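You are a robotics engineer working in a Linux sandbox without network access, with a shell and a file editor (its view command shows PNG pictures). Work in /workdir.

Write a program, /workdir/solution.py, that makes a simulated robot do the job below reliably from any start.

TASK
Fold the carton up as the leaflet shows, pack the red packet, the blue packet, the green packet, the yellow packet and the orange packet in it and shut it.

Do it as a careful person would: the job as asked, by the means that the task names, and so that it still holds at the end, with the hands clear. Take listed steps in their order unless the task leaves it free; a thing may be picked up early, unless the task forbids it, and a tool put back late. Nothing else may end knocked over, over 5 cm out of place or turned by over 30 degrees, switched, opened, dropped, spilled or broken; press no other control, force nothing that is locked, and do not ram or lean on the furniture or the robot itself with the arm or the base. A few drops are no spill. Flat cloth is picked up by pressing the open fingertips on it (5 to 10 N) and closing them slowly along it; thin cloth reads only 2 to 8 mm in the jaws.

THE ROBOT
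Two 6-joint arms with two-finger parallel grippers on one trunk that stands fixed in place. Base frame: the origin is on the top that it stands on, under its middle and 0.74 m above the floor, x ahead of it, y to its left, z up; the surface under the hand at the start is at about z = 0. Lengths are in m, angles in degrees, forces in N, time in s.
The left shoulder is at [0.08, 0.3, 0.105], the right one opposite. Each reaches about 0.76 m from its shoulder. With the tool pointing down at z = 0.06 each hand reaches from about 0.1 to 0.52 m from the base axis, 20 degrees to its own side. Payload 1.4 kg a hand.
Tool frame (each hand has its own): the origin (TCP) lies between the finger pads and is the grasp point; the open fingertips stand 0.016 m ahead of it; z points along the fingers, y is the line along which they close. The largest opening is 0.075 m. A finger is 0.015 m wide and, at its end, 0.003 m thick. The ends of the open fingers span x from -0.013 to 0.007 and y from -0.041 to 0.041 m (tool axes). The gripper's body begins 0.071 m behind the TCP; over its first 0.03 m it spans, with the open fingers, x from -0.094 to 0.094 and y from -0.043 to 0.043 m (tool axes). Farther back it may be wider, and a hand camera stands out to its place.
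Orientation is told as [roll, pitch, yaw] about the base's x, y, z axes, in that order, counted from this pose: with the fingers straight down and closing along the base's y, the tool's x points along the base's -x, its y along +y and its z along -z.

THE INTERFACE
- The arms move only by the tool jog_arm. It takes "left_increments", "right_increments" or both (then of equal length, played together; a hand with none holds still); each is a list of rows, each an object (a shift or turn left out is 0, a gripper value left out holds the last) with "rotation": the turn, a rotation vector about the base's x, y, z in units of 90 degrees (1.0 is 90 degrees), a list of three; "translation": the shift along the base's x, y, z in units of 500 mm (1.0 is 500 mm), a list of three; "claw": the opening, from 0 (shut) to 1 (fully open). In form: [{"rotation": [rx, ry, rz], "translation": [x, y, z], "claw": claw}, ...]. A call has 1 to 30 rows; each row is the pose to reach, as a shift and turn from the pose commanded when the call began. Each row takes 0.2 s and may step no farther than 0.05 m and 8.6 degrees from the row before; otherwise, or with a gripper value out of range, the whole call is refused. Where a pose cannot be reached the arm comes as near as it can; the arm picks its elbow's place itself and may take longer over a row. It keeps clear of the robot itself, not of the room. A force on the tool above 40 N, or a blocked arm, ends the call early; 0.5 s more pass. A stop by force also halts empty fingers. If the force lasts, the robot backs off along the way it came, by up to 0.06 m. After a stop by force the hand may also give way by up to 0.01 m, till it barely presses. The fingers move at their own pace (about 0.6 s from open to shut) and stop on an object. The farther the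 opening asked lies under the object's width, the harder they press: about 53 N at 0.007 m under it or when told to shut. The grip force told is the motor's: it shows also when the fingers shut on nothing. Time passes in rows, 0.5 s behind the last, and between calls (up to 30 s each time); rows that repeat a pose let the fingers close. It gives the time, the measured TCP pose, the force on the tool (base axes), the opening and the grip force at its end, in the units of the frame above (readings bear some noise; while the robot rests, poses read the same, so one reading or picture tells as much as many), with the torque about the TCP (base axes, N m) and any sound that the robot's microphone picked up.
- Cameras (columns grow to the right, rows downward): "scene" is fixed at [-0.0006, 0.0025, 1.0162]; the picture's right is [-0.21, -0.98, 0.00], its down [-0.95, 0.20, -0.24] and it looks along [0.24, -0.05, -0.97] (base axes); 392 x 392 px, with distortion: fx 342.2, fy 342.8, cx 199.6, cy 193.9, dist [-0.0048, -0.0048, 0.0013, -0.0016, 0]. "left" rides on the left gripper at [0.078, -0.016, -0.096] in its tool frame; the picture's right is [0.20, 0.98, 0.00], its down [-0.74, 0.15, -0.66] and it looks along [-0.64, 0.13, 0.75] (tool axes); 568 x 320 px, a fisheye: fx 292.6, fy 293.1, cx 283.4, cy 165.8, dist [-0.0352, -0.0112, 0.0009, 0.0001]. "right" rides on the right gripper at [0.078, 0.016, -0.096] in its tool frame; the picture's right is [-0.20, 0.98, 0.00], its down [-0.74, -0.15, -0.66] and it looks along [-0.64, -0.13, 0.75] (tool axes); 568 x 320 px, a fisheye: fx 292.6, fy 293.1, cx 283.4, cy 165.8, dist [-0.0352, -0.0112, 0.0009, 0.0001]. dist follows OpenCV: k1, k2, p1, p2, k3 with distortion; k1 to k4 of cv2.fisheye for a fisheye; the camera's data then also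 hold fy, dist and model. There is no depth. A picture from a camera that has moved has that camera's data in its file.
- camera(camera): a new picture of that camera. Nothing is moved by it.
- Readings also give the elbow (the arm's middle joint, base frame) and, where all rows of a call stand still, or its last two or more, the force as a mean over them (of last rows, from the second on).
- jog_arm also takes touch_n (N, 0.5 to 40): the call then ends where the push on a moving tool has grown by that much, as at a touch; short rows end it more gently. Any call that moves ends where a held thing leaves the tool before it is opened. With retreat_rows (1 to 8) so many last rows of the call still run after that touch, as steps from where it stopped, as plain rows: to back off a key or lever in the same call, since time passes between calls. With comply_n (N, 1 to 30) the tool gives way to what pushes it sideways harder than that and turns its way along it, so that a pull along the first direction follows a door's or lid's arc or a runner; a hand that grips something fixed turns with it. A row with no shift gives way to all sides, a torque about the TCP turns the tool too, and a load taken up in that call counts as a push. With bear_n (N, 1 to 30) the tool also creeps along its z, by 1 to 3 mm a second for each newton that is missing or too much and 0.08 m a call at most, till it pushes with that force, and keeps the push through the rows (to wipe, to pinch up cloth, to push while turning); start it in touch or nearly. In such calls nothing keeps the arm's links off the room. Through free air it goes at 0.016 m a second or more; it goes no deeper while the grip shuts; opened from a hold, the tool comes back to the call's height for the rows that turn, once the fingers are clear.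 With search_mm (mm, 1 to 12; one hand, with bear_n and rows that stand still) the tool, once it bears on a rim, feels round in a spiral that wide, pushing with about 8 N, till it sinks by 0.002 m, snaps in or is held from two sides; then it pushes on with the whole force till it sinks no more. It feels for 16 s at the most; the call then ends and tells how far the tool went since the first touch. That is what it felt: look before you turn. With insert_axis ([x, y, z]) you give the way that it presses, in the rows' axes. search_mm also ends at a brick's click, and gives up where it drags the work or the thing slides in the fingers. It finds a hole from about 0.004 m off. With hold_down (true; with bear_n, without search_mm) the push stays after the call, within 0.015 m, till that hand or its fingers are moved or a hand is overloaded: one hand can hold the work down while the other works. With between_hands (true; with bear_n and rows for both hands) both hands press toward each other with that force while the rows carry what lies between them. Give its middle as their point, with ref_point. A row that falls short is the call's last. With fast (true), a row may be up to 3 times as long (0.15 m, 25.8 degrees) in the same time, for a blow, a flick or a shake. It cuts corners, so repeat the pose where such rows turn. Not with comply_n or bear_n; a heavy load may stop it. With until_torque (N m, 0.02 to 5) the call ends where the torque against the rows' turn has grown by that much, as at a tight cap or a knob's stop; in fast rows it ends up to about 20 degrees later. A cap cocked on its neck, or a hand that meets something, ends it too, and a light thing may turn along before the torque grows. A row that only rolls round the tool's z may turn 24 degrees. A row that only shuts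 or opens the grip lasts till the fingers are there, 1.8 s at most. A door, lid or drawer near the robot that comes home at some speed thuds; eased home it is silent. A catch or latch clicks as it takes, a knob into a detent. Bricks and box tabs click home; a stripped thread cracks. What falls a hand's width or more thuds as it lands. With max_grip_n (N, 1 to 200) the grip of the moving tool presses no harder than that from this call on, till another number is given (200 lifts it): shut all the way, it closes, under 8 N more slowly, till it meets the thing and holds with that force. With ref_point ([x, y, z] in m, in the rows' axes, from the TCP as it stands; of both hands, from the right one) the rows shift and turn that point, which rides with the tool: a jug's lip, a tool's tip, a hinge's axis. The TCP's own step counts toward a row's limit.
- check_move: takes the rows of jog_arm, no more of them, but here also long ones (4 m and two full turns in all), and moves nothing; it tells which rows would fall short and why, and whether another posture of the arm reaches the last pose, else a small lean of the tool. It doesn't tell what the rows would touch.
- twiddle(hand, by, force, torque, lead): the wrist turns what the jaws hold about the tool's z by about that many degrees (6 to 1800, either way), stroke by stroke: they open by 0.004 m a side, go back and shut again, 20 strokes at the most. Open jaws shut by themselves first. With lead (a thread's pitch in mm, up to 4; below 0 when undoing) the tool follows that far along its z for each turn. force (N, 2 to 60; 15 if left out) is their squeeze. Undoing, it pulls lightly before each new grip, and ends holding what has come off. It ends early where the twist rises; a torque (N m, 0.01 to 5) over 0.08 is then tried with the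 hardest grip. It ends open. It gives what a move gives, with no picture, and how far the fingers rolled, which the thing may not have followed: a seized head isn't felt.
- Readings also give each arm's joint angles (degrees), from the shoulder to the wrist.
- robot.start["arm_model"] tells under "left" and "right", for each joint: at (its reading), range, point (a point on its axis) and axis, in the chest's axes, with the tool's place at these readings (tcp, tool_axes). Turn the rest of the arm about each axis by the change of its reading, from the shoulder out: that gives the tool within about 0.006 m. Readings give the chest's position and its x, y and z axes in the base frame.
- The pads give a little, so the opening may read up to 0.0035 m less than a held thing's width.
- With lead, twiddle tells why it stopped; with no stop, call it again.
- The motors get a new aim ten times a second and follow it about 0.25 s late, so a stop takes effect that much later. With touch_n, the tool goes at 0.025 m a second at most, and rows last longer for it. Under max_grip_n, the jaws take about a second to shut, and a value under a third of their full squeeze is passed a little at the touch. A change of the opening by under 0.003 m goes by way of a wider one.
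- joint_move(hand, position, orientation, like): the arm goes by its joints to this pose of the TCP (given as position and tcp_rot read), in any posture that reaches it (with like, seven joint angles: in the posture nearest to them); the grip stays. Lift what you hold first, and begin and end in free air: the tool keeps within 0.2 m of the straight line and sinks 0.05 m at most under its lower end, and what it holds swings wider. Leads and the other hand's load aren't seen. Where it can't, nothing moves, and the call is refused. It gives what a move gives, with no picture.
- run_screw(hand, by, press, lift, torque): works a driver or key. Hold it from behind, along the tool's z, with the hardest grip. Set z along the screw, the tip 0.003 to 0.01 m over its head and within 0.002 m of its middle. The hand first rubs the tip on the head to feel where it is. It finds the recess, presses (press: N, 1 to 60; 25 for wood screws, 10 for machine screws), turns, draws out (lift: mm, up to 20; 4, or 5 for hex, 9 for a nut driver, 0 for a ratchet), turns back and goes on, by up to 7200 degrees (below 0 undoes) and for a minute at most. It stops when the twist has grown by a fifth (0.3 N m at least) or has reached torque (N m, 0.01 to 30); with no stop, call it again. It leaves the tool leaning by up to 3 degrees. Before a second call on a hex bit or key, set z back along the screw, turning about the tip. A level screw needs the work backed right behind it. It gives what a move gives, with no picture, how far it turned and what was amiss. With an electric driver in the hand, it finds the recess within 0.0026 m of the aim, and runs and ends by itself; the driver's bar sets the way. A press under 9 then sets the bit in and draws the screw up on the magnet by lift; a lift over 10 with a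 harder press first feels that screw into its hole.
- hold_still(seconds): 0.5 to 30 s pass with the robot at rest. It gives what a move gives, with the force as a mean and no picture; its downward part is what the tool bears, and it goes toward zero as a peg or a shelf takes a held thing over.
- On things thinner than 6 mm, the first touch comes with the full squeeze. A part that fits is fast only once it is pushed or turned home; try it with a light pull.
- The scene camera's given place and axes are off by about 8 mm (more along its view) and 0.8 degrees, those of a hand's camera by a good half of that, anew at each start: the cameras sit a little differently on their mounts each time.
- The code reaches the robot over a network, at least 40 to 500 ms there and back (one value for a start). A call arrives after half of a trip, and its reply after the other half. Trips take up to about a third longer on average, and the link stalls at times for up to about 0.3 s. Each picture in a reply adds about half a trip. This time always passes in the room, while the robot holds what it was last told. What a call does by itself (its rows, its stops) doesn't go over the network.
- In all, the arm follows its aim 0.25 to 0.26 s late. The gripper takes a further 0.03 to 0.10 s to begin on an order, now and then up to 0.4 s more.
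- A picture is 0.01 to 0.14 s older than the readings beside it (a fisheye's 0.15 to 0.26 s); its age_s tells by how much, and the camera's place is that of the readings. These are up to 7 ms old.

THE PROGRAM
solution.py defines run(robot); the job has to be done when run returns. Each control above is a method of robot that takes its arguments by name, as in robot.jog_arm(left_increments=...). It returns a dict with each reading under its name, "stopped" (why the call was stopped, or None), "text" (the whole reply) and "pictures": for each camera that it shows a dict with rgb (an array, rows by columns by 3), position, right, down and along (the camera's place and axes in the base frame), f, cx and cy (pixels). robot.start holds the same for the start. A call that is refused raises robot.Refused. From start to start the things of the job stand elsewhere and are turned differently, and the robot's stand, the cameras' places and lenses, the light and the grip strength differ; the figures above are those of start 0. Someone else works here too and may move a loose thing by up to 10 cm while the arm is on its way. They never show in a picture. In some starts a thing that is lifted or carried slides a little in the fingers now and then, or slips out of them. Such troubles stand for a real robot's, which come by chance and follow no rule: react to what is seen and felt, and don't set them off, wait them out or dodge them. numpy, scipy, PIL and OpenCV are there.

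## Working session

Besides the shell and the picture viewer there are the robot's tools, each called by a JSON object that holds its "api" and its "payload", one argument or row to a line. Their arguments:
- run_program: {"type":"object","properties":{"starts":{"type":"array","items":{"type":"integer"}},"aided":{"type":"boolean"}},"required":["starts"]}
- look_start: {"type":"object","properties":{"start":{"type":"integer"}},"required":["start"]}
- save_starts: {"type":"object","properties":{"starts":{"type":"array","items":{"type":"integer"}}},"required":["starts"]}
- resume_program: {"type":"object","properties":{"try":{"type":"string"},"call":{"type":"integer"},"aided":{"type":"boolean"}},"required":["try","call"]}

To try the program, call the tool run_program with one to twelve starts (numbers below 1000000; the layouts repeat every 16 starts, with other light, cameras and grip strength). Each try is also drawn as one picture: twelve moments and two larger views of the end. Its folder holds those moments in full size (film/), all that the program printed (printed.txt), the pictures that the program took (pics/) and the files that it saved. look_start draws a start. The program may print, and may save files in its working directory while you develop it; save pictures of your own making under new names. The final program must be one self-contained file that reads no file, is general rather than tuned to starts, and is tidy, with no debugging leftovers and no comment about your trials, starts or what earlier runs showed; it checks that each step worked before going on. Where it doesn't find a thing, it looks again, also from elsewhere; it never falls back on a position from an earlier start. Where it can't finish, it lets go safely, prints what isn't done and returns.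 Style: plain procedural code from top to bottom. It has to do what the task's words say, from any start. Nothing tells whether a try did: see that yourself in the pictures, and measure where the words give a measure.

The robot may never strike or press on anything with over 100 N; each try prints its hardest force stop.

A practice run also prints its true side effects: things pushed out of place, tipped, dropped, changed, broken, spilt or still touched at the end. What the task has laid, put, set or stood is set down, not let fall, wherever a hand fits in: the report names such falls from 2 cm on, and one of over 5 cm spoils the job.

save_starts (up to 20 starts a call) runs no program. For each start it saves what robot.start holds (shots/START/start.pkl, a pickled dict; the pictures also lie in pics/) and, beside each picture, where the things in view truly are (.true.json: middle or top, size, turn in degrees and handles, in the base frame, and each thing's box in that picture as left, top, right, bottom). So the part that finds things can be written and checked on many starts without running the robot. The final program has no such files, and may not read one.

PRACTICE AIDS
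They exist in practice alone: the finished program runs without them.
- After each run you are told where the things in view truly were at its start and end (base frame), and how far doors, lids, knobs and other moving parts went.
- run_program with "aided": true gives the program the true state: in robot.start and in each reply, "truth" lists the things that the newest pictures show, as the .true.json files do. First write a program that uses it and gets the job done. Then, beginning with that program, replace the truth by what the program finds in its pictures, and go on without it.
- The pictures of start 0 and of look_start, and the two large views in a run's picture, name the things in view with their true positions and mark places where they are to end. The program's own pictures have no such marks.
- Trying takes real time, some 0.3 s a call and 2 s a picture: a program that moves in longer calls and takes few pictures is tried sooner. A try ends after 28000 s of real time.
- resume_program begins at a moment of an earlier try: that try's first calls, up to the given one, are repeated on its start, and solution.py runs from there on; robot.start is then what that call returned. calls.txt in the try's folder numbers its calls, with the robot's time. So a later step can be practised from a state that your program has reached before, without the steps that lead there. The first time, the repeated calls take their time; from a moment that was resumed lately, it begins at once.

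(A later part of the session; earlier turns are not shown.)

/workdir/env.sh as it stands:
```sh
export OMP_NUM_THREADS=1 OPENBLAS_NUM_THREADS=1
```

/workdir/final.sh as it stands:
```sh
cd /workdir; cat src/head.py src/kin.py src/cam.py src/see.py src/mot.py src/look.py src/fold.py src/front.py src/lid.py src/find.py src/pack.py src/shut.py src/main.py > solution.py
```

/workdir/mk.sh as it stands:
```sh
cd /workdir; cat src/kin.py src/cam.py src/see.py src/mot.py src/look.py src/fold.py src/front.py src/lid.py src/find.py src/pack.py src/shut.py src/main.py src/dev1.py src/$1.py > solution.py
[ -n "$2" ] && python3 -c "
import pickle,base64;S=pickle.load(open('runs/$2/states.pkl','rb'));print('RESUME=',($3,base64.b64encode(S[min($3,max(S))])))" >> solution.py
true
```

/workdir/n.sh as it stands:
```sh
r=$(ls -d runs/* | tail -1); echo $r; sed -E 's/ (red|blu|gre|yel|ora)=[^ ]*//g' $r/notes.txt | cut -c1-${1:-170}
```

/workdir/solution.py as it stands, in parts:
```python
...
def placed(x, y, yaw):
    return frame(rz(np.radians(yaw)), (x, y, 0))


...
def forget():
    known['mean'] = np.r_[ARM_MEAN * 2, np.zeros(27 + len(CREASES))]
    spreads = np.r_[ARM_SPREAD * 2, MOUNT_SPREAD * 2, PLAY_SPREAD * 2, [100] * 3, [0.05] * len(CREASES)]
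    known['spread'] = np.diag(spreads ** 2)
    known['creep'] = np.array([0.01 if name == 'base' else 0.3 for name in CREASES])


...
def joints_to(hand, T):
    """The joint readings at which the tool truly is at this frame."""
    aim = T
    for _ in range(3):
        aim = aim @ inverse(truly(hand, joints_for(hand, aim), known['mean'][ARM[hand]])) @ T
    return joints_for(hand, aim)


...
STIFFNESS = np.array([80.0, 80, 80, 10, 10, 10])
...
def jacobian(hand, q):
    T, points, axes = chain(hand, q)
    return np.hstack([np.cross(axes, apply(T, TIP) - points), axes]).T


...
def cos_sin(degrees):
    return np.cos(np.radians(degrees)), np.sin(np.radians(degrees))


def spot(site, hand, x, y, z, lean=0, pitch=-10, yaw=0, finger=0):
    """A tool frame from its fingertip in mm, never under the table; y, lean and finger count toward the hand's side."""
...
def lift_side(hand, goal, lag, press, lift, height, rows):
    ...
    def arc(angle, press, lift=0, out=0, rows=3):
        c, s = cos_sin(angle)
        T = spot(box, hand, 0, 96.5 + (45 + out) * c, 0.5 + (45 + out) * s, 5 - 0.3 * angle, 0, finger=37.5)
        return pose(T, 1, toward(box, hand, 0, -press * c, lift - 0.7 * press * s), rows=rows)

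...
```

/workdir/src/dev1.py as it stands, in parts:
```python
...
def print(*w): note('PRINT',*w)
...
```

{"api": "resume_program", "payload": {
  "try": "094_start4002",
  "call": 56,
  "aided": true
}}

```text
start 4002: the program ran to its end; ended at 150 s after 6 calls; force stops 0; side effects: spares box is still touched; picture: runs/096_start4002/film.png
truly, at the start (base frame, m): carton middle [0.186, -0.055, 0.002], turned -77.0 degrees; red packet middle [0.377, 0.264, 0.019], turned -55.0 degrees; carton inside top [0.188, -0.055, 0.003], turned -77.0 degrees; blue packet middle [0.298, 0.282, 0.018], turned -55.0 degrees; green packet middle [0.287, 0.201, 0.019], turned -55.0 degrees; yellow packet middle [0.268, -0.389, 0.018], turned 110.0 degrees; orange packet middle [0.33, -0.324, 0.018], turned 110.0 degrees; left order board middle [0.315, 0.257, 0.005], turned -145.0 degrees; right order board middle [0.299, -0.357, 0.005], turned 20.0 degrees; carton right lid wing middle [0.382, -0.122, 0.002], turned to 0.0 degrees (shut 90.0, open 0.0); carton right back ear middle [0.299, -0.152, 0.002], turned to 0.0 degrees (shut 90.0, open 0.0); carton left lid wing middle [0.334, 0.09, 0.002], turned to 0.0 degrees (shut 90.0, open 0.0); carton right side middle [0.212, -0.171, 0.002], turned to 0.0 degrees (shut 90.0, open 0.0); carton leaflet middle [0.577, -0.096, 0.133], turned -92.0 degrees; carton left back ear middle [0.246, 0.08, 0.002], turned to 0.0 degrees (shut 90.0, open 0.0); orange t-shirt middle [0.411, 0.579, 0.035], its own corners (two of the hem, then the upper outer ends) [[0.383, 0.545, 0.006], [0.394, 0.603, 0.005], [0.379, 0.665, 0.005], [0.448, 0.531, 0.005]], the middle of its top edge [0.427, 0.635, 0.026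], 20% lying open
truly, at the end (base frame, m): carton middle [0.177, -0.039, 0.002], turned -87.0 degrees; red packet middle [0.377, 0.264, 0.019], turned -55.0 degrees; carton inside top [0.179, -0.039, 0.003], turned -87.0 degrees; blue packet middle [0.298, 0.282, 0.018], turned -55.0 degrees; green packet middle [0.287, 0.201, 0.019], turned -55.0 degrees; yellow packet middle [0.268, -0.389, 0.018], turned 110.0 degrees; orange packet middle [0.33, -0.324, 0.018], turned 110.0 degrees; carton left side middle [0.172, 0.062, 0.024], turned to 77.3 degrees (shut 90.0, open 0.0); carton back wall middle [0.266, -0.035, 0.002], turned to 0.1 degrees (shut 90.0, open 0.0); carton front wall middle [0.088, -0.044, 0.002], turned to 0.0 degrees (shut 90.0, open 0.0); carton left front ear middle [0.081, 0.064, 0.022], turned to -13.1 degrees (shut 90.0, open 0.0); carton left back ear middle [0.26, 0.072, 0.022], turned to -13.1 degrees (shut 90.0, open 0.0); carton right side middle [0.183, -0.158, 0.002], turned to 0.1 degrees (shut 90.0, open 0.0); carton wall top middle [0.062, -0.045, 0.002], turned to 0.0 degrees (shut 90.0, open 0.0); carton right back ear middle [0.271, -0.154, 0.002], turned to 0.3 degrees (shut 90.0, open 0.0); carton inner wall middle [0.037, -0.046, 0.002], turned to -0.0 degrees (shut 90.0, open 0.0)
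truly, parts that move: carton right lid wing turns from 90 (shut) to 0 (open) degrees: 0 at the start, 0 to 0 on the way, 0 at the end; carton right back ear turns from 90 (shut) to 0 (open) degrees: 0 at the start, 0 to 0.3 on the way, 0.3 at the end; carton left lid wing turns from 90 (shut) to 0 (open) degrees: 0 at the start, 0 to 0.3 on the way, 0.3 at the end; carton right side turns from 90 (shut) to 0 (open) degrees: 0 at the start, 0 to 0.1 on the way, 0.1 at the end; carton left back ear turns from 90 (shut) to 0 (open) degrees: 0 at the start, -13.1 to 0 on the way, -13.1 at the end; carton left side turns from 90 (shut) to 0 (open) degrees: 85 at the start, 77.3 to 85 on the way, 77.3 at the end; carton left front ear turns from 90 (shut) to 0 (open) degrees: -13.1 at the start, -13.1 to -13.1 on the way, -13.1 at the end; carton back wall turns from 90 (shut) to 0 (open) degrees: 0 at the start, 0 to 0.1 on the way, 0.1 at the end
```

```bash
cd /workdir && . ./env.sh && sh n.sh; sh mk.sh e38 094_start4002 56 && sed -i 's/5 - 0.3 \* angle, 0, finger/5 - 0.7 * angle, 0, finger/' solution.py
```

```text
runs/096_start4002
60 lift_side box=177,-40,2,3,0 LB=-13 LF=-13 LS=77 | l 4,49,1 e-1,5,-4 f0,-2,13 w0/40 | r 0,-112,6 e-4,-4,7 f2,-3,18 w74/0
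61 lift_side box=177,-39,2,3,0 | l 3,46,1 e-2,3,-4 f1,4,15 w0/39 | r 35,-6,34 e30,85,6 f-2,-4,-2 w75/0
TROUBLE the finger slid off the edge
```

{"api": "resume_program", "payload": {
  "try": "094_start4002",
  "call": 56,
  "aided": true
}}

```text
start 4002: the program ran to its end; ended at 150 s after 6 calls; force stops 0; side effects: spares box is still touched; picture: runs/097_start4002/film.png
truly, at the start (base frame, m): carton middle [0.186, -0.055, 0.002], turned -77.0 degrees; red packet middle [0.377, 0.264, 0.019], turned -55.0 degrees; carton inside top [0.188, -0.055, 0.003], turned -77.0 degrees; blue packet middle [0.298, 0.282, 0.018], turned -55.0 degrees; green packet middle [0.287, 0.201, 0.019], turned -55.0 degrees; yellow packet middle [0.268, -0.389, 0.018], turned 110.0 degrees; orange packet middle [0.33, -0.324, 0.018], turned 110.0 degrees; left order board middle [0.315, 0.257, 0.005], turned -145.0 degrees; right order board middle [0.299, -0.357, 0.005], turned 20.0 degrees; carton right lid wing middle [0.382, -0.122, 0.002], turned to 0.0 degrees (shut 90.0, open 0.0); carton right back ear middle [0.299, -0.152, 0.002], turned to 0.0 degrees (shut 90.0, open 0.0); carton left lid wing middle [0.334, 0.09, 0.002], turned to 0.0 degrees (shut 90.0, open 0.0); carton right side middle [0.212, -0.171, 0.002], turned to 0.0 degrees (shut 90.0, open 0.0); carton leaflet middle [0.577, -0.096, 0.133], turned -92.0 degrees; carton left back ear middle [0.246, 0.08, 0.002], turned to 0.0 degrees (shut 90.0, open 0.0); orange t-shirt middle [0.411, 0.579, 0.035], its own corners (two of the hem, then the upper outer ends) [[0.383, 0.545, 0.006], [0.394, 0.603, 0.005], [0.379, 0.665, 0.005], [0.448, 0.531, 0.005]], the middle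 of its top edge [0.427, 0.635, 0.026], 20% lying open
truly, at the end (base frame, m): carton middle [0.177, -0.039, 0.001], turned -87.0 degrees; red packet middle [0.377, 0.264, 0.019], turned -55.0 degrees; carton inside top [0.179, -0.039, 0.003], turned -87.0 degrees; blue packet middle [0.298, 0.282, 0.018], turned -55.0 degrees; green packet middle [0.287, 0.201, 0.019], turned -55.0 degrees; yellow packet middle [0.268, -0.389, 0.018], turned 110.0 degrees; orange packet middle [0.33, -0.324, 0.018], turned 110.0 degrees; carton left side middle [0.172, 0.062, 0.024], turned to 77.2 degrees (shut 90.0, open 0.0); carton right side middle [0.182, -0.158, 0.005], turned to 7.8 degrees (shut 90.0, open 0.0); carton back wall middle [0.266, -0.035, 0.002], turned to 0.1 degrees (shut 90.0, open 0.0); carton front wall middle [0.088, -0.043, 0.002], turned to 0.0 degrees (shut 90.0, open 0.0); carton left front ear middle [0.081, 0.064, 0.022], turned to -13.1 degrees (shut 90.0, open 0.0); carton left back ear middle [0.26, 0.072, 0.022], turned to -13.1 degrees (shut 90.0, open 0.0); carton right back ear middle [0.271, -0.154, 0.005], turned to 0.1 degrees (shut 90.0, open 0.0); carton wall top middle [0.062, -0.045, 0.002], turned to 0.0 degrees (shut 90.0, open 0.0); carton right front ear middle [0.091, -0.162, 0.005], turned to 0.1 degrees (shut 90.0, open 0.0)
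truly, parts that move: carton right lid wing turns from 90 (shut) to 0 (open) degrees: 0 at the start, 0 to 0 on the way, 0 at the end; carton right back ear turns from 90 (shut) to 0 (open) degrees: 0 at the start, 0 to 0.1 on the way, 0.1 at the end; carton left lid wing turns from 90 (shut) to 0 (open) degrees: 0 at the start, 0 to 0.3 on the way, 0.3 at the end; carton right side turns from 90 (shut) to 0 (open) degrees: 0 at the start, 0 to 7.8 on the way, 7.8 at the end; carton left back ear turns from 90 (shut) to 0 (open) degrees: 0 at the start, -13.1 to 0 on the way, -13.1 at the end; carton left side turns from 90 (shut) to 0 (open) degrees: 85 at the start, 77.2 to 85 on the way, 77.2 at the end; carton left front ear turns from 90 (shut) to 0 (open) degrees: -13.1 at the start, -13.1 to -13.1 on the way, -13.1 at the end; carton back wall turns from 90 (shut) to 0 (open) degrees: 0 at the start, 0 to 0.1 on the way, 0.1 at the end
```

```bash
cd /workdir && cp old/solution_092.py solution.py; sh n.sh
```

```text
runs/097_start4002
60 lift_side box=177,-40,2,3,0 LB=-13 LF=-13 LS=77 | l 4,49,1 e-1,5,-4 f0,-3,12 w0/40 | r 1,-112,3 e-3,-4,0 f1,-1,11 w75/0
61 lift_side box=177,-39,1,3,0 RS=8 | l 3,46,1 e-2,3,-4 f1,5,17 w0/39 | r 15,-32,14 e11,63,-2 f-3,-10,11 w74/0
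TROUBLE the finger slid off the edge
```

```bash
cd /workdir && . ./env.sh && grep 'slid off' runs/08[245]*/printed.txt runs/073*/printed.txt | cut -c6-70; python3 - <<'E'
import solution as S, numpy as np
np.set_printoptions(precision=1,suppress=True,linewidth=170)
S.forget()
for y in (-0.04,0,0.04):
    box=S.placed(0.178,y,0);hand='left';print('y',y)
    for angle in (0,12,24,44):
        c,s=S.cos_sin(angle)
        T=S.spot(box,hand,0,96.5+45*c,0.5+45*s,5-0.3*angle,0,finger=37.5)
        q=S.joints_to(hand,T);J=S.jacobian(hand,q);f=np.r_[0,-19*c,min(2.5,angle/5)-0.7*19*s,0,0,0]
        C=J[:3]/S.STIFFNESS@J[:3].T
        print(' ',angle,'q',np.degrees(q),'cmd',np.degrees(q+J.T@f/S.STIFFNESS),'pitch %.0f'%np.degrees(np.arcsin(T[0,2])),'C',np.diag(C)*1000)
E
```

```text
082_start502/printed.txt:raising the left side wall: the finger s
082_start502/printed.txt:raising the right side wall: the finger 
082_start507/printed.txt:raising the left side wall: the finger s
082_start507/printed.txt:raising the right side wall: the finger 
082_start507/printed.txt:raising the right side wall: the finger 
082_start512/printed.txt:raising the right side wall: the finger 
085_start2013/printed.txt:raising the left side wall: the finger 
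085_start2022/printed.txt:raising the left side wall: the finger 
073_start222/printed.txt:raising the left side wall: the finger s
073_start222/printed.txt:raising the left side wall: the finger s
073_start222/printed.txt:raising the left side wall: the finger s
y -0.04
  0 q [-54.    4.4  35.   46.2  -3.  -54.5] cmd [-55.6   3.2  31.   23.7 -14.2 -59.5] pitch 0 C [5.8 6.9 1.6]
  12 q [-55.5   6.5  30.7  51.3  -0.8 -55.9] cmd [-57.    5.5  26.8  28.8 -11.6 -60.8] pitch 0 C [5.6 7.  1.5]
  24 q [-57.    9.2  26.   56.4   1.2 -57.5] cmd [-58.5   8.8  22.8  34.5  -8.2 -62.1] pitch 0 C [5.5 7.1 1.5]
  44 q [-59.8  14.8  17.5  64.6   4.2 -60.4] cmd [-60.9  15.4  15.5  45.4  -2.3 -64.2] pitch 0 C [5.3 7.2 1.6]
y 0
  0 q [-48.2  -2.3  41.8  46.4  -3.4 -48.9] cmd [-49.8  -3.4  38.1  25.7 -16.1 -53.8] pitch 0 C [6.  6.4 1.3]
  12 q [-50.1  -0.3  37.9  51.   -0.9 -50.7] cmd [-51.7  -1.2  34.3  30.  -13.2 -55.5] pitch 0 C [5.9 6.6 1.3]
  24 q [-52.1   2.2  33.7  55.5   1.4 -52.7] cmd [-53.6   1.8  30.6  34.8  -9.3 -57.2] pitch 0 C [5.7 6.8 1.3]
  44 q [-55.5   7.7  26.1  62.8   4.7 -56.3] cmd [-56.7   8.1  24.2  44.3  -2.8 -60.1] pitch 0 C [5.4 6.9 1.4]
y 0.04
  0 q [-40.9  -8.7  47.4  47.6  -3.8 -41.6] cmd [-42.5  -9.6  44.1  29.3 -18.4 -46.6] pitch 0 C [6.5 5.7 1.1]
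  12 q [-43.4  -6.9  43.9  51.6  -1.  -43.9] cmd [-44.9  -7.7  40.7  32.8 -15.  -48.8] pitch 0 C [6.3 6.  1.1]
  24 q [-45.9  -4.5  40.2  55.5   1.5 -46.5] cmd [-47.4  -4.9  37.5  36.6 -10.7 -51. ] pitch 0 C [6.  6.2 1.1]
  44 q [-50.2   0.7  33.5  61.8   5.3 -51. ] cmd [-51.4   1.   31.8  44.3  -3.4 -54.8] pitch 0 C [5.6 6.5 1.2]
```

```bash
cd /workdir && . ./env.sh && sh final.sh && awk 'length>120' solution.py | wc -l && python3 -c "import solution" && diff old/solution_092.py solution.py; cp solution.py old/solution_098.py; cp -r src old/src_098; md5sum solution.py
```

```text
0
930,931c930,932
<     rise = [arc(angle, press, min(lift, angle / 5), rows=rows) for angle in range(0, goal + lag, 4)]
<     move(**{other(hand): backing(press), hand: [arc(0, press, -6, rows=5), pose(), *rise]})
---
>     eased = [arc(0, press, -6, rows=5), pose(), arc(0, press, rows=4), arc(4, press, 0.8), arc(8, press, 1.6, rows=2)]
>     rise = [arc(angle, press, lift, rows=rows) for angle in range(12, goal + lag, 4)]
>     move(**{other(hand): backing(press), hand: eased + rise})
d59438804144819d0a9bee4450596991  solution.py
```

{"api": "run_program", "payload": {
  "starts": [5004,5005,5006,5007,5008,5009,5010,5011,5012,5014,5015,5017]
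}}

```text
start 5004: the program ran to its end; ended at 979 s after 351 calls; force stops 0; side effects: none; picture: runs/098_start5004/film.png
truly, at the start (base frame, m): carton middle [0.163, 0.011, 0.002], turned -101.0 degrees; red packet middle [0.307, 0.41, 0.019], turned -23.0 degrees; carton inside top [0.165, 0.01, 0.003], turned -101.0 degrees; blue packet middle [0.231, 0.383, 0.018], turned -23.0 degrees; green packet middle [0.264, 0.309, 0.019], turned -23.0 degrees; yellow packet middle [0.248, -0.343, 0.018], turned 118.0 degrees; orange packet middle [0.299, -0.27, 0.018], turned 118.0 degrees; right order board middle [0.273, -0.306, 0.005], turned 28.0 degrees; left order board middle [0.258, 0.371, 0.005], turned -113.0 degrees; carton right lid wing middle [0.317, -0.128, 0.002], turned to 0.0 degrees (shut 90.0, open 0.0); carton left lid wing middle [0.356, 0.085, 0.002], turned to 0.0 degrees (shut 90.0, open 0.0); carton left back ear middle [0.272, 0.111, 0.002], turned to 0.0 degrees (shut 90.0, open 0.0); carton right back ear middle [0.229, -0.122, 0.002], turned to 0.0 degrees (shut 90.0, open 0.0); carton lid flap middle [0.412, -0.035, 0.002], turned to 0.0 degrees (shut 90.0, open 0.0); carton left side middle [0.185, 0.128, 0.002], turned to 0.0 degrees (shut 90.0, open 0.0); carton leaflet middle [0.562, -0.045, 0.133], turned -100.0 degrees
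truly, at the end (base frame, m): right order board middle [0.273, -0.306, 0.005], turned 28.0 degrees; left order board middle [0.258, 0.372, 0.005], turned -113.0 degrees; carton wall top middle [0.265, 0.08, 0.047], turned to 81.0 degrees (shut 90.0, open 0.0); carton front wall middle [0.264, 0.083, 0.024], turned to 89.4 degrees (shut 90.0, open 0.0); carton inner wall middle [0.265, 0.076, 0.026], turned to 98.0 degrees (shut 90.0, open 0.0); carton back wall middle [0.278, -0.051, 0.024], turned to 87.4 degrees (shut 90.0, open 0.0); carton lid middle [0.272, 0.01, 0.043], turned to 95.6 degrees (shut 90.0, open 0.0); carton left side middle [0.367, 0.027, 0.024], turned to 90.3 degrees (shut 90.0, open 0.0); carton right side middle [0.175, 0.007, 0.024], turned to 89.7 degrees (shut 90.0, open 0.0); carton right lid wing middle [0.181, 0.002, 0.026], turned to 92.6 degrees (shut 90.0, open 0.0); carton leaflet middle [0.563, -0.045, 0.133], turned -100.0 degrees; orange t-shirt middle [0.411, 0.679, 0.035], its own corners (two of the hem, then the upper outer ends) [[0.383, 0.645, 0.006], [0.394, 0.703, 0.005], [0.379, 0.765, 0.005], [0.448, 0.631, 0.005]], the middle of its top edge [0.427, 0.735, 0.026], 20% lying open; blue washing tub middle [0.4, 0.68, 0.035], turned -90.0 degrees
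truly, parts that move: carton right lid wing turns from 90 (shut) to 0 (open) degrees: 0 at the start, 0 to 157.1 on the way, 92.6 at the end; carton left lid wing turns from 90 (shut) to 0 (open) degrees: 0 at the start, 0 to 157.5 on the way, 93.4 at the end; carton left back ear turns from 90 (shut) to 0 (open) degrees: 0 at the start, -46.2 to 150.9 on the way, 89.5 at the end; carton right back ear turns from 90 (shut) to 0 (open) degrees: 0 at the start, -32.7 to 152.1 on the way, 89.6 at the end; carton lid flap turns from 90 (shut) to 0 (open) degrees: 0 at the start, -18.6 to 114.3 on the way, 84 at the end; carton left side turns from 90 (shut) to 0 (open) degrees: 0 at the start, 0 to 151.1 on the way, 90.3 at the end; carton left front ear turns from 90 (shut) to 0 (open) degrees: -0 at the start, -46.2 to 152.9 on the way, 89.6 at the end; carton back wall turns from 90 (shut) to 0 (open) degrees: -0 at the start, -0.9 to 90.6 on the way, 87.4 at the end
packing the blue packet: it is not under the fingers
packing the blue packet: it is not in the fingers
The carton is folded, packed and shut.

start 5005: the program ran to its end; ended at 936 s after 345 calls; force stops 0; side effects: none; picture: runs/098_start5005/film.png
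truly, at the start (base frame, m): carton middle [0.177, -0.131, 0.002], turned -98.0 degrees; red packet middle [0.413, 0.19, 0.019], turned -113.0 degrees; carton inside top [0.179, -0.131, 0.003], turned -98.0 degrees; blue packet middle [0.386, 0.267, 0.018], turned -113.0 degrees; green packet middle [0.312, 0.233, 0.019], turned -113.0 degrees; yellow packet middle [0.203, -0.433, 0.018], turned 74.0 degrees; orange packet middle [0.291, -0.418, 0.018], turned 74.0 degrees; left order board middle [0.374, 0.239, 0.005], turned 157.0 degrees; right order board middle [0.247, -0.425, 0.005], turned -16.0 degrees; carton right back ear middle [0.25, -0.26, 0.002], turned to 0.0 degrees (shut 90.0, open 0.0); carton right side middle [0.162, -0.249, 0.002], turned to 0.0 degrees (shut 90.0, open 0.0); orange t-shirt middle [0.411, 0.579, 0.035], its own corners (two of the hem, then the upper outer ends) [[0.383, 0.545, 0.006], [0.394, 0.603, 0.005], [0.379, 0.665, 0.005], [0.448, 0.531, 0.005]], the middle of its top edge [0.427, 0.635, 0.026], 20% lying open; blue washing tub middle [0.4, 0.58, 0.035], turned -90.0 degrees; carton right lid wing middle [0.338, -0.261, 0.002], turned to 0.0 degrees (shut 90.0, open 0.0); carton right front ear middle [0.071, -0.237, 0.002], turned to -0.0 degrees (shut 90.0, open 0.0); carton left back ear middle [0.281, -0.024, 0.002], turned to 0.0 degrees (shut 90.0, open 0.0)
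truly, at the end (base frame, m): carton inside top [0.265, 0.022, 0.003], turned -172.0 degrees; left order board middle [0.375, 0.242, 0.005], turned 157.0 degrees; right order board middle [0.247, -0.425, 0.005], turned -16.0 degrees; carton wall top middle [0.256, 0.086, 0.047], turned to 82.0 degrees (shut 90.0, open 0.0); carton front wall middle [0.256, 0.09, 0.024], turned to 89.4 degrees (shut 90.0, open 0.0); carton inner wall middle [0.256, 0.083, 0.025], turned to 97.0 degrees (shut 90.0, open 0.0); carton lid flap middle [0.257, 0.078, 0.023], turned to 84.7 degrees (shut 90.0, open 0.0); carton back wall middle [0.274, -0.044, 0.024], turned to 87.4 degrees (shut 90.0, open 0.0); carton lid middle [0.265, 0.016, 0.044], turned to 94.9 degrees (shut 90.0, open 0.0); carton left side middle [0.36, 0.036, 0.024], turned to 90.5 degrees (shut 90.0, open 0.0); carton right side middle [0.169, 0.01, 0.024], turned to 89.6 degrees (shut 90.0, open 0.0); carton right lid wing middle [0.175, 0.006, 0.027], turned to 92.4 degrees (shut 90.0, open 0.0); orange t-shirt middle [0.411, 0.579, 0.035], its own corners (two of the hem, then the upper outer ends) [[0.383, 0.545, 0.006], [0.394, 0.603, 0.005], [0.379, 0.665, 0.005], [0.448, 0.531, 0.005]], the middle of its top edge [0.427, 0.635, 0.026], 20% lying open; blue washing tub middle [0.4, 0.58, 0.035], turned -90.0 degrees; dish cloth middle [0.116, 0.594, 0.0], its own corners [[-0.011, 0.724, 0.001], [-0.016, 0.475, 0.001], [0.237, 0.468, 0.001], [0.241, 0.717, 0.001]], 100% lying open
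truly, parts that move: carton right back ear turns from 90 (shut) to 0 (open) degrees: 0 at the start, -32.7 to 151.5 on the way, 89.6 at the end; carton right side turns from 90 (shut) to 0 (open) degrees: 0 at the start, 0 to 147.9 on the way, 89.6 at the end; carton right lid wing turns from 90 (shut) to 0 (open) degrees: 0 at the start, 0 to 156.9 on the way, 92.4 at the end; carton right front ear turns from 90 (shut) to 0 (open) degrees: -0 at the start, -32.8 to 151.8 on the way, 89.6 at the end; carton left back ear turns from 90 (shut) to 0 (open) degrees: 0 at the start, -32.7 to 152.4 on the way, 89.5 at the end; carton left side turns from 90 (shut) to 0 (open) degrees: 0 at the start, 0 to 147.9 on the way, 90.5 at the end; carton left front ear turns from 90 (shut) to 0 (open) degrees: -0 at the start, -32.8 to 153.8 on the way, 89.6 at the end; carton back wall turns from 90 (shut) to 0 (open) degrees: -0 at the start, -0.9 to 90.6 on the way, 87.4 at the end
raising the right side wall: the finger slid off the edge
The carton is folded, packed and shut.

start 5006: the program ran to its end; ended at 858 s after 355 calls; force stops 0; side effects: none; picture: runs/098_start5006/film.png
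truly, at the start (base frame, m): carton middle [0.174, 0.03, 0.002], turned -79.0 degrees; red packet middle [0.285, 0.284, 0.019], turned -143.0 degrees; carton inside top [0.175, 0.031, 0.003], turned -79.0 degrees; blue packet middle [0.299, 0.364, 0.018], turned -143.0 degrees; green packet middle [0.218, 0.371, 0.019], turned -143.0 degrees; yellow packet middle [0.359, -0.34, 0.018], turned 177.0 degrees; orange packet middle [0.323, -0.258, 0.018], turned 177.0 degrees; right order board middle [0.341, -0.299, 0.005], turned 87.0 degrees; left order board middle [0.276, 0.346, 0.005], turned 127.0 degrees; carton left lid wing middle [0.325, 0.172, 0.002], turned to 0.0 degrees (shut 90.0, open 0.0); carton left back ear middle [0.237, 0.165, 0.002], turned to 0.0 degrees (shut 90.0, open 0.0); carton lid flap middle [0.421, 0.081, 0.002], turned to 0.0 degrees (shut 90.0, open 0.0); carton leaflet middle [0.6, 0.142, 0.133], turned -80.0 degrees; carton lid middle [0.343, 0.065, 0.002], turned to -0.0 degrees (shut 90.0, open 0.0); carton right back ear middle [0.284, -0.069, 0.002], turned to 0.0 degrees (shut 90.0, open 0.0); carton right lid wing middle [0.368, -0.041, 0.002], turned to 0.0 degrees (shut 90.0, open 0.0)
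truly, at the end (base frame, m): carton inside top [0.26, 0.022, 0.003], turned -174.0 degrees; left order board middle [0.275, 0.346, 0.005], turned 127.0 degrees; right order board middle [0.341, -0.299, 0.005], turned 87.0 degrees; carton wall top middle [0.253, 0.087, 0.047], turned to 81.3 degrees (shut 90.0, open 0.0); carton front wall middle [0.253, 0.09, 0.024], turned to 89.4 degrees (shut 90.0, open 0.0); carton inner wall middle [0.254, 0.083, 0.025], turned to 97.7 degrees (shut 90.0, open 0.0); carton back wall middle [0.268, -0.044, 0.024], turned to 87.4 degrees (shut 90.0, open 0.0); carton lid middle [0.261, 0.016, 0.043], turned to 95.6 degrees (shut 90.0, open 0.0); carton left side middle [0.356, 0.034, 0.024], turned to 90.4 degrees (shut 90.0, open 0.0); carton right side middle [0.164, 0.013, 0.024], turned to 89.7 degrees (shut 90.0, open 0.0); carton right lid wing middle [0.17, 0.008, 0.026], turned to 93.2 degrees (shut 90.0, open 0.0); carton leaflet middle [0.6, 0.142, 0.133], turned -80.0 degrees; orange t-shirt middle [0.411, 0.679, 0.035], its own corners (two of the hem, then the upper outer ends) [[0.383, 0.645, 0.006], [0.394, 0.703, 0.005], [0.379, 0.765, 0.005], [0.448, 0.631, 0.005]], the middle of its top edge [0.427, 0.735, 0.026], 20% lying open; blue washing tub middle [0.4, 0.68, 0.035], turned -90.0 degrees
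truly, parts that move: carton left lid wing turns from 90 (shut) to 0 (open) degrees: 0 at the start, 0 to 157.2 on the way, 93.1 at the end; carton left back ear turns from 90 (shut) to 0 (open) degrees: 0 at the start, -33.5 to 151.7 on the way, 89.5 at the end; carton lid flap turns from 90 (shut) to 0 (open) degrees: 0 at the start, -20 to 114.4 on the way, 84 at the end; carton lid turns from 90 (shut) to 0 (open) degrees: -0 at the start, -1 to 95.6 on the way, 95.6 at the end; carton right back ear turns from 90 (shut) to 0 (open) degrees: 0 at the start, -35.4 to 154.4 on the way, 89.6 at the end; carton right lid wing turns from 90 (shut) to 0 (open) degrees: 0 at the start, 0 to 157.7 on the way, 93.2 at the end; carton back wall turns from 90 (shut) to 0 (open) degrees: -0 at the start, -1 to 90.6 on the way, 87.4 at the end; carton left side turns from 90 (shut) to 0 (open) degrees: 0 at the start, 0 to 148.1 on the way, 90.4 at the end
The carton is folded, packed and shut.

start 5007: the program ran to its end; ended at 843 s after 342 calls; force stops 0; side effects: none; picture: runs/098_start5007/film.png
truly, at the start (base frame, m): carton middle [0.167, -0.096, 0.002], turned -101.0 degrees; red packet middle [0.362, 0.296, 0.019], turned -27.0 degrees; carton inside top [0.169, -0.096, 0.003], turned -101.0 degrees; blue packet middle [0.284, 0.275, 0.018], turned -27.0 degrees; green packet middle [0.313, 0.198, 0.019], turned -27.0 degrees; yellow packet middle [0.337, -0.433, 0.018], turned -109.0 degrees; orange packet middle [0.248, -0.446, 0.018], turned -109.0 degrees; left order board middle [0.311, 0.261, 0.005], turned -117.0 degrees; right order board middle [0.293, -0.44, 0.005], turned 161.0 degrees; carton right back ear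 middle [0.231, -0.23, 0.002], turned to 0.0 degrees (shut 90.0, open 0.0); orange t-shirt middle [0.411, 0.579, 0.035], its own corners (two of the hem, then the upper outer ends) [[0.383, 0.545, 0.006], [0.394, 0.603, 0.005], [0.379, 0.665, 0.005], [0.448, 0.531, 0.005]], the middle of its top edge [0.427, 0.635, 0.026], 20% lying open; carton right lid wing middle [0.319, -0.237, 0.002], turned to 0.0 degrees (shut 90.0, open 0.0); blue washing tub middle [0.4, 0.58, 0.035], turned -90.0 degrees; carton right side middle [0.144, -0.213, 0.002], turned to 0.0 degrees (shut 90.0, open 0.0); carton left back ear middle [0.278, 0.003, 0.002], turned to 0.0 degrees (shut 90.0, open 0.0); carton left lid wing middle [0.361, -0.024, 0.002], turned to 0.0 degrees (shut 90.0, open 0.0)
truly, at the end (base frame, m): left order board middle [0.311, 0.261, 0.005], turned -117.0 degrees; right order board middle [0.293, -0.44, 0.005], turned 161.0 degrees; carton wall top middle [0.258, 0.082, 0.047], turned to 83.6 degrees (shut 90.0, open 0.0); carton front wall middle [0.258, 0.085, 0.024], turned to 89.4 degrees (shut 90.0, open 0.0); carton inner wall middle [0.259, 0.078, 0.025], turned to 95.5 degrees (shut 90.0, open 0.0); carton back wall middle [0.274, -0.048, 0.024], turned to 87.4 degrees (shut 90.0, open 0.0); carton lid middle [0.267, 0.012, 0.043], turned to 95.7 degrees (shut 90.0, open 0.0); carton left side middle [0.361, 0.03, 0.024], turned to 90.6 degrees (shut 90.0, open 0.0); carton right side middle [0.17, 0.007, 0.024], turned to 89.7 degrees (shut 90.0, open 0.0); carton right lid wing middle [0.176, 0.002, 0.026], turned to 91.4 degrees (shut 90.0, open 0.0); orange t-shirt middle [0.411, 0.579, 0.035], its own corners (two of the hem, then the upper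 outer ends) [[0.383, 0.545, 0.006], [0.394, 0.603, 0.005], [0.379, 0.665, 0.005], [0.448, 0.531, 0.005]], the middle of its top edge [0.427, 0.635, 0.026], 20% lying open; blue washing tub middle [0.4, 0.58, 0.035], turned -90.0 degrees; dish cloth middle [0.116, 0.594, 0.0], its own corners [[-0.011, 0.724, 0.001], [-0.016, 0.475, 0.001], [0.237, 0.468, 0.001], [0.241, 0.717, 0.001]], 100% lying open; carton leaflet middle [0.61, -0.082, 0.133], turned -82.0 degrees
truly, parts that move: carton right back ear turns from 90 (shut) to 0 (open) degrees: 0 at the start, -36.4 to 152.8 on the way, 89.6 at the end; carton right lid wing turns from 90 (shut) to 0 (open) degrees: 0 at the start, 0 to 155.4 on the way, 91.4 at the end; carton right side turns from 90 (shut) to 0 (open) degrees: 0 at the start, 0 to 148.7 on the way, 89.7 at the end; carton left back ear turns from 90 (shut) to 0 (open) degrees: 0 at the start, -51.4 to 153.8 on the way, 89.4 at the end; carton left lid wing turns from 90 (shut) to 0 (open) degrees: 0 at the start, 0 to 157.9 on the way, 93.4 at the end; carton left side turns from 90 (shut) to 0 (open) degrees: 0 at the start, 0 to 152.7 on the way, 90.6 at the end; carton left front ear turns from 90 (shut) to 0 (open) degrees: -0 at the start, -51.5 to 151.7 on the way, 89.6 at the end; carton front wall turns from 90 (shut) to 0 (open) degrees: -0 at the start, -0 to 90.6 on the way, 89.4 at the end
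The carton is folded, packed and shut.

start 5008: the program ran to its end; ended at 833 s after 332 calls; force stops 0; side effects: none; picture: runs/098_start5008/film.png
truly, at the start (base frame, m): carton middle [0.17, -0.045, 0.002], turned -119.0 degrees; red packet middle [0.272, 0.208, 0.019], turned 167.0 degrees; carton inside top [0.172, -0.046, 0.003], turned -119.0 degrees; blue packet middle [0.343, 0.248, 0.018], turned 167.0 degrees; green packet middle [0.297, 0.315, 0.019], turned 167.0 degrees; yellow packet middle [0.265, -0.42, 0.018], turned 93.0 degrees; orange packet middle [0.343, -0.375, 0.018], turned 93.0 degrees; left order board middle [0.314, 0.255, 0.005], turned 77.0 degrees; carton lid flap middle [0.391, -0.169, 0.002], turned to 0.0 degrees (shut 90.0, open 0.0); right order board middle [0.304, -0.398, 0.005], turned 3.0 degrees; carton right lid wing middle [0.271, -0.226, 0.002], turned to 0.0 degrees (shut 90.0, open 0.0); carton lid middle [0.322, -0.13, 0.002], turned to -0.0 degrees (shut 90.0, open 0.0); carton right back ear middle [0.19, -0.192, 0.002], turned to 0.0 degrees (shut 90.0, open 0.0); carton back wall middle [0.248, -0.089, 0.002], turned to -0.0 degrees (shut 90.0, open 0.0); carton left lid wing middle [0.377, -0.036, 0.002], turned to 0.0 degrees (shut 90.0, open 0.0); orange t-shirt middle [0.411, 0.579, 0.035], its own corners (two of the hem, then the upper outer ends) [[0.383, 0.545, 0.006], [0.394, 0.603, 0.005], [0.379, 0.665, 0.005], [0.448, 0.531, 0.005]], the middle of its top edge [0.427, 0.635, 0.026], 20% lying open
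truly, at the end (base frame, m): left order board middle [0.314, 0.255, 0.005], turned 77.0 degrees; right order board middle [0.304, -0.398, 0.005], turned 3.0 degrees; carton wall top middle [0.264, 0.086, 0.047], turned to 83.7 degrees (shut 90.0, open 0.0); carton front wall middle [0.264, 0.089, 0.024], turned to 89.4 degrees (shut 90.0, open 0.0); carton inner wall middle [0.265, 0.082, 0.025], turned to 95.3 degrees (shut 90.0, open 0.0); carton back wall middle [0.278, -0.045, 0.024], turned to 87.4 degrees (shut 90.0, open 0.0); carton lid middle [0.272, 0.015, 0.044], turned to 95.1 degrees (shut 90.0, open 0.0); carton left side middle [0.367, 0.033, 0.024], turned to 90.1 degrees (shut 90.0, open 0.0); carton right side middle [0.175, 0.012, 0.024], turned to 89.6 degrees (shut 90.0, open 0.0); carton right lid wing middle [0.181, 0.008, 0.027], turned to 92.6 degrees (shut 90.0, open 0.0); orange t-shirt middle [0.411, 0.579, 0.035], its own corners (two of the hem, then the upper outer ends) [[0.383, 0.545, 0.006], [0.394, 0.603, 0.005], [0.379, 0.665, 0.005], [0.448, 0.531, 0.005]], the middle of its top edge [0.427, 0.635, 0.026], 20% lying open; blue washing tub middle [0.4, 0.58, 0.035], turned -90.0 degrees; dish cloth middle [0.116, 0.594, 0.0], its own corners [[-0.011, 0.724, 0.001], [-0.016, 0.475, 0.001], [0.237, 0.468, 0.001], [0.241, 0.717, 0.001]], 100% lying open; carton leaflet middle [0.607, 0.024, 0.133], turned -92.0 degrees
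truly, parts that move: carton lid flap turns from 90 (shut) to 0 (open) degrees: 0 at the start, -18.7 to 117.1 on the way, 84.5 at the end; carton right lid wing turns from 90 (shut) to 0 (open) degrees: 0 at the start, 0 to 156.9 on the way, 92.6 at the end; carton lid turns from 90 (shut) to 0 (open) degrees: -0 at the start, -0.8 to 95.1 on the way, 95.1 at the end; carton right back ear turns from 90 (shut) to 0 (open) degrees: 0 at the start, -29.3 to 153.3 on the way, 89.5 at the end; carton back wall turns from 90 (shut) to 0 (open) degrees: -0 at the start, -0.9 to 90.6 on the way, 87.4 at the end; carton left lid wing turns from 90 (shut) to 0 (open) degrees: 0 at the start, 0 to 158.9 on the way, 94 at the end; carton left side turns from 90 (shut) to 0 (open) degrees: 0 at the start, 0 to 147.3 on the way, 90.1 at the end; carton left front ear turns from 90 (shut) to 0 (open) degrees: -0 at the start, -30.2 to 152.8 on the way, 89.6 at the end
The carton is folded, packed and shut.

start 5009: the program ran to its end; ended at 818 s after 342 calls; force stops 0; side effects: none; picture: runs/098_start5009/film.png
truly, at the start (base frame, m): carton middle [0.185, -0.067, 0.002], turned -95.0 degrees; red packet middle [0.277, 0.331, 0.019], turned 22.0 degrees; carton inside top [0.187, -0.067, 0.003], turned -95.0 degrees; blue packet middle [0.242, 0.258, 0.018], turned 22.0 degrees; green packet middle [0.318, 0.229, 0.019], turned 22.0 degrees; yellow packet middle [0.325, -0.398, 0.018], turned 168.0 degrees; orange packet middle [0.302, -0.312, 0.018], turned 168.0 degrees; right order board middle [0.314, -0.355, 0.005], turned 78.0 degrees; carton right lid wing middle [0.351, -0.19, 0.002], turned to 0.0 degrees (shut 90.0, open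 0.0); left order board middle [0.27, 0.269, 0.005], turned -68.0 degrees; carton right back ear middle [0.263, -0.193, 0.002], turned to 0.0 degrees (shut 90.0, open 0.0); carton lid flap middle [0.437, -0.089, 0.002], turned to 0.0 degrees (shut 90.0, open 0.0); carton lid middle [0.358, -0.082, 0.002], turned to -0.0 degrees (shut 90.0, open 0.0); carton right side middle [0.175, -0.185, 0.002], turned to 0.0 degrees (shut 90.0, open 0.0); carton leaflet middle [0.573, 0.071, 0.133], turned -97.0 degrees; carton back wall middle [0.274, -0.074, 0.002], turned to -0.0 degrees (shut 90.0, open 0.0)
truly, at the end (base frame, m): left order board middle [0.27, 0.269, 0.005], turned -68.0 degrees; right order board middle [0.314, -0.355, 0.005], turned 78.0 degrees; carton wall top middle [0.262, 0.085, 0.047], turned to 84.2 degrees (shut 90.0, open 0.0); carton front wall middle [0.262, 0.088, 0.024], turned to 89.4 degrees (shut 90.0, open 0.0); carton inner wall middle [0.262, 0.081, 0.025], turned to 94.8 degrees (shut 90.0, open 0.0); carton back wall middle [0.274, -0.046, 0.024], turned to 87.4 degrees (shut 90.0, open 0.0); carton lid middle [0.269, 0.014, 0.043], turned to 95.5 degrees (shut 90.0, open 0.0); carton left side middle [0.364, 0.03, 0.024], turned to 90.5 degrees (shut 90.0, open 0.0); carton right side middle [0.172, 0.012, 0.024], turned to 89.7 degrees (shut 90.0, open 0.0); carton right lid wing middle [0.178, 0.008, 0.026], turned to 92.9 degrees (shut 90.0, open 0.0); orange t-shirt middle [0.411, 0.579, 0.035], its own corners (two of the hem, then the upper outer ends) [[0.383, 0.545, 0.006], [0.394, 0.603, 0.005], [0.379, 0.665, 0.005], [0.448, 0.531, 0.005]], the middle of its top edge [0.427, 0.635, 0.026], 20% lying open; blue washing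 tub middle [0.4, 0.58, 0.035], turned -90.0 degrees; dish cloth middle [0.116, 0.594, 0.0], its own corners [[-0.011, 0.724, 0.001], [-0.016, 0.475, 0.001], [0.237, 0.468, 0.001], [0.241, 0.717, 0.001]], 100% lying open; grey post middle [0.395, 0.44, -0.162], turned 90.0 degrees; carton leaflet middle [0.573, 0.071, 0.133], turned -97.0 degrees; white basket divider middle [0.337, 0.47, -0.181], turned -90.0 degrees
truly, parts that move: carton right lid wing turns from 90 (shut) to 0 (open) degrees: 0 at the start, 0 to 157.8 on the way, 92.9 at the end; carton right back ear turns from 90 (shut) to 0 (open) degrees: 0 at the start, -29.3 to 153.2 on the way, 89.6 at the end; carton lid flap turns from 90 (shut) to 0 (open) degrees: 0 at the start, -19.7 to 113.8 on the way, 84.1 at the end; carton lid turns from 90 (shut) to 0 (open) degrees: -0 at the start, -1 to 95.5 on the way, 95.5 at the end; carton right side turns from 90 (shut) to 0 (open) degrees: 0 at the start, 0 to 147.1 on the way, 89.7 at the end; carton back wall turns from 90 (shut) to 0 (open) degrees: -0 at the start, -0.9 to 90.6 on the way, 87.4 at the end; carton left side turns from 90 (shut) to 0 (open) degrees: 0 at the start, 0 to 157.7 on the way, 90.5 at the end; carton left back ear turns from 90 (shut) to 0 (open) degrees: 0 at the start, -68.4 to 151.9 on the way, 89.4 at the end
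The carton is folded, packed and shut.

start 5010: the program ran to its end; ended at 825 s after 338 calls; force stops 0; side effects: none; picture: runs/098_start5010/film.png
truly, at the start (base frame, m): carton middle [0.186, -0.055, 0.002], turned -77.0 degrees; red packet middle [0.377, 0.264, 0.019], turned -55.0 degrees; carton inside top [0.188, -0.055, 0.003], turned -77.0 degrees; blue packet middle [0.298, 0.282, 0.018], turned -55.0 degrees; green packet middle [0.287, 0.201, 0.019], turned -55.0 degrees; yellow packet middle [0.268, -0.389, 0.018], turned 110.0 degrees; orange packet middle [0.33, -0.324, 0.018], turned 110.0 degrees; left order board middle [0.315, 0.257, 0.005], turned -145.0 degrees; right order board middle [0.299, -0.357, 0.005], turned 20.0 degrees; carton right lid wing middle [0.382, -0.122, 0.002], turned to 0.0 degrees (shut 90.0, open 0.0); carton right back ear middle [0.299, -0.152, 0.002], turned to 0.0 degrees (shut 90.0, open 0.0); carton left lid wing middle [0.334, 0.09, 0.002], turned to 0.0 degrees (shut 90.0, open 0.0); carton right side middle [0.212, -0.171, 0.002], turned to 0.0 degrees (shut 90.0, open 0.0); carton leaflet middle [0.577, -0.096, 0.133], turned -92.0 degrees; carton left back ear middle [0.246, 0.08, 0.002], turned to 0.0 degrees (shut 90.0, open 0.0); orange t-shirt middle [0.411, 0.579, 0.035], its own corners (two of the hem, then the upper outer ends) [[0.383, 0.545, 0.006], [0.394, 0.603, 0.005], [0.379, 0.665, 0.005], [0.448, 0.531, 0.005]], the middle of its top edge [0.427, 0.635, 0.026], 20% lying open
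truly, at the end (base frame, m): left order board middle [0.315, 0.257, 0.005], turned -145.0 degrees; right order board middle [0.299, -0.357, 0.005], turned 20.0 degrees; carton wall top middle [0.256, 0.082, 0.047], turned to 80.7 degrees (shut 90.0, open 0.0); carton front wall middle [0.255, 0.085, 0.024], turned to 89.4 degrees (shut 90.0, open 0.0); carton inner wall middle [0.256, 0.078, 0.026], turned to 98.2 degrees (shut 90.0, open 0.0); carton back wall middle [0.27, -0.049, 0.024], turned to 87.4 degrees (shut 90.0, open 0.0); carton lid middle [0.264, 0.012, 0.043], turned to 95.6 degrees (shut 90.0, open 0.0); carton left side middle [0.358, 0.029, 0.024], turned to 90.7 degrees (shut 90.0, open 0.0); carton right side middle [0.167, 0.008, 0.024], turned to 89.7 degrees (shut 90.0, open 0.0); carton right lid wing middle [0.173, 0.003, 0.026], turned to 92.5 degrees (shut 90.0, open 0.0); orange t-shirt middle [0.411, 0.579, 0.035], its own corners (two of the hem, then the upper outer ends) [[0.383, 0.545, 0.006], [0.394, 0.603, 0.005], [0.379, 0.665, 0.005], [0.448, 0.531, 0.005]], the middle of its top edge [0.427, 0.635, 0.026], 20% lying open; blue washing tub middle [0.4, 0.58, 0.035], turned -90.0 degrees; dish cloth middle [0.116, 0.594, 0.0], its own corners [[-0.011, 0.724, 0.001], [-0.016, 0.475, 0.001], [0.237, 0.468, 0.001], [0.241, 0.717, 0.001]], 100% lying open; carton leaflet middle [0.577, -0.096, 0.133], turned -92.0 degrees
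truly, parts that move: carton right lid wing turns from 90 (shut) to 0 (open) degrees: 0 at the start, 0 to 156.9 on the way, 92.5 at the end; carton right back ear turns from 90 (shut) to 0 (open) degrees: 0 at the start, -43 to 152.8 on the way, 89.6 at the end; carton left lid wing turns from 90 (shut) to 0 (open) degrees: 0 at the start, 0 to 156.4 on the way, 92.5 at the end; carton right side turns from 90 (shut) to 0 (open) degrees: 0 at the start, 0 to 150.4 on the way, 89.7 at the end; carton left back ear turns from 90 (shut) to 0 (open) degrees: 0 at the start, -62.4 to 153.4 on the way, 89.5 at the end; carton left side turns from 90 (shut) to 0 (open) degrees: 0 at the start, 0 to 155.9 on the way, 90.7 at the end; carton left front ear turns from 90 (shut) to 0 (open) degrees: -0 at the start, -62.4 to 153.5 on the way, 89.6 at the end; carton back wall turns from 90 (shut) to 0 (open) degrees: -0 at the start, -0.9 to 90.6 on the way, 87.4 at the end
The carton is folded, packed and shut.

start 5011: the program ran to its end; ended at 831 s after 338 calls; force stops 0; side effects: none; picture: runs/098_start5011/film.png
truly, at the start (base frame, m): carton middle [0.185, 0.024, 0.002], turned -78.0 degrees; red packet middle [0.404, 0.298, 0.019], turned -106.0 degrees; blue packet middle [0.368, 0.371, 0.018], turned -106.0 degrees; green packet middle [0.298, 0.329, 0.019], turned -106.0 degrees; yellow packet middle [0.288, -0.279, 0.018], turned -33.0 degrees; orange packet middle [0.277, -0.368, 0.018], turned -33.0 degrees; left order board middle [0.36, 0.342, 0.005], turned 164.0 degrees; right order board middle [0.282, -0.324, 0.005], turned -123.0 degrees; carton left lid wing middle [0.334, 0.167, 0.002], turned to 0.0 degrees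 (shut 90.0, open 0.0); carton left back ear middle [0.247, 0.159, 0.002], turned to 0.0 degrees (shut 90.0, open 0.0); carton lid flap middle [0.432, 0.076, 0.002], turned to 0.0 degrees (shut 90.0, open 0.0); carton lid middle [0.354, 0.06, 0.002], turned to -0.0 degrees (shut 90.0, open 0.0); carton right back ear middle [0.296, -0.074, 0.002], turned to 0.0 degrees (shut 90.0, open 0.0); carton right lid wing middle [0.379, -0.046, 0.002], turned to 0.0 degrees (shut 90.0, open 0.0); carton right side middle [0.209, -0.093, 0.002], turned to 0.0 degrees (shut 90.0, open 0.0); carton back wall middle [0.272, 0.042, 0.002], turned to -0.0 degrees (shut 90.0, open 0.0)
truly, at the end (base frame, m): right order board middle [0.282, -0.324, 0.005], turned -123.0 degrees; left order board middle [0.36, 0.342, 0.005], turned 164.0 degrees; carton wall top middle [0.267, 0.082, 0.047], turned to 81.6 degrees (shut 90.0, open 0.0); carton front wall middle [0.267, 0.085, 0.024], turned to 89.4 degrees (shut 90.0, open 0.0); carton inner wall middle [0.268, 0.078, 0.025], turned to 97.4 degrees (shut 90.0, open 0.0); carton back wall middle [0.283, -0.049, 0.024], turned to 87.4 degrees (shut 90.0, open 0.0); carton lid middle [0.276, 0.012, 0.043], turned to 95.7 degrees (shut 90.0, open 0.0); carton left side middle [0.371, 0.03, 0.024], turned to 89.9 degrees (shut 90.0, open 0.0); carton right side middle [0.179, 0.007, 0.024], turned to 89.8 degrees (shut 90.0, open 0.0); carton right lid wing middle [0.185, 0.002, 0.026], turned to 92.6 degrees (shut 90.0, open 0.0); carton leaflet middle [0.635, -0.063, 0.133], turned -95.0 degrees; orange t-shirt middle [0.411, 0.679, 0.035], its own corners (two of the hem, then the upper outer ends) [[0.383, 0.645, 0.006], [0.394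, 0.703, 0.005], [0.379, 0.765, 0.005], [0.448, 0.631, 0.005]], the middle of its top edge [0.427, 0.735, 0.026], 20% lying open; blue washing tub middle [0.4, 0.68, 0.035], turned -90.0 degrees
truly, parts that move: carton left lid wing turns from 90 (shut) to 0 (open) degrees: 0 at the start, 0 to 158.6 on the way, 93.9 at the end; carton left back ear turns from 90 (shut) to 0 (open) degrees: 0 at the start, -32.6 to 152.1 on the way, 89.4 at the end; carton lid flap turns from 90 (shut) to 0 (open) degrees: 0 at the start, -19.2 to 110.8 on the way, 83.9 at the end; carton lid turns from 90 (shut) to 0 (open) degrees: -0 at the start, -0.9 to 95.7 on the way, 95.7 at the end; carton right back ear turns from 90 (shut) to 0 (open) degrees: 0 at the start, -30.6 to 152.6 on the way, 89.6 at the end; carton right lid wing turns from 90 (shut) to 0 (open) degrees: 0 at the start, 0 to 157.6 on the way, 92.6 at the end; carton right side turns from 90 (shut) to 0 (open) degrees: 0 at the start, 0 to 147.4 on the way, 89.8 at the end; carton back wall turns from 90 (shut) to 0 (open) degrees: -0 at the start, -0.8 to 90.6 on the way, 87.4 at the end
The carton is folded, packed and shut.

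start 5012: the program ran to its end; ended at 854 s after 347 calls; force stops 0; side effects: none; picture: runs/098_start5012/film.png
truly, at the start (base frame, m): carton middle [0.143, -0.053, 0.002], turned -91.0 degrees; red packet middle [0.266, 0.289, 0.019], turned 107.0 degrees; carton inside top [0.145, -0.053, 0.003], turned -91.0 degrees; blue packet middle [0.336, 0.247, 0.018], turned 107.0 degrees; green packet middle [0.371, 0.321, 0.019], turned 107.0 degrees; yellow packet middle [0.381, -0.293, 0.018], turned -82.0 degrees; orange packet middle [0.308, -0.344, 0.018], turned -82.0 degrees; right order board middle [0.345, -0.319, 0.005], turned -172.0 degrees; left order board middle [0.327, 0.276, 0.005], turned 17.0 degrees; carton right lid wing middle [0.316, -0.166, 0.002], turned to 0.0 degrees (shut 90.0, open 0.0); carton right back ear middle [0.229, -0.174, 0.002], turned to 0.0 degrees (shut 90.0, open 0.0); carton lid flap middle [0.396, -0.059, 0.002], turned to 0.0 degrees (shut 90.0, open 0.0); carton left lid wing middle [0.322, 0.051, 0.002], turned to 0.0 degrees (shut 90.0, open 0.0); carton lid middle [0.316, -0.057, 0.002], turned to -0.0 degrees (shut 90.0, open 0.0); orange t-shirt middle [0.411, 0.579, 0.035], its own corners (two of the hem, then the upper outer ends) [[0.383, 0.545, 0.006], [0.394, 0.603, 0.005], [0.379, 0.665, 0.005], [0.448, 0.531, 0.005]], the middle of its top edge [0.427, 0.635, 0.026], 20% lying open; carton left back ear middle [0.234, 0.064, 0.002], turned to 0.0 degrees (shut 90.0, open 0.0)
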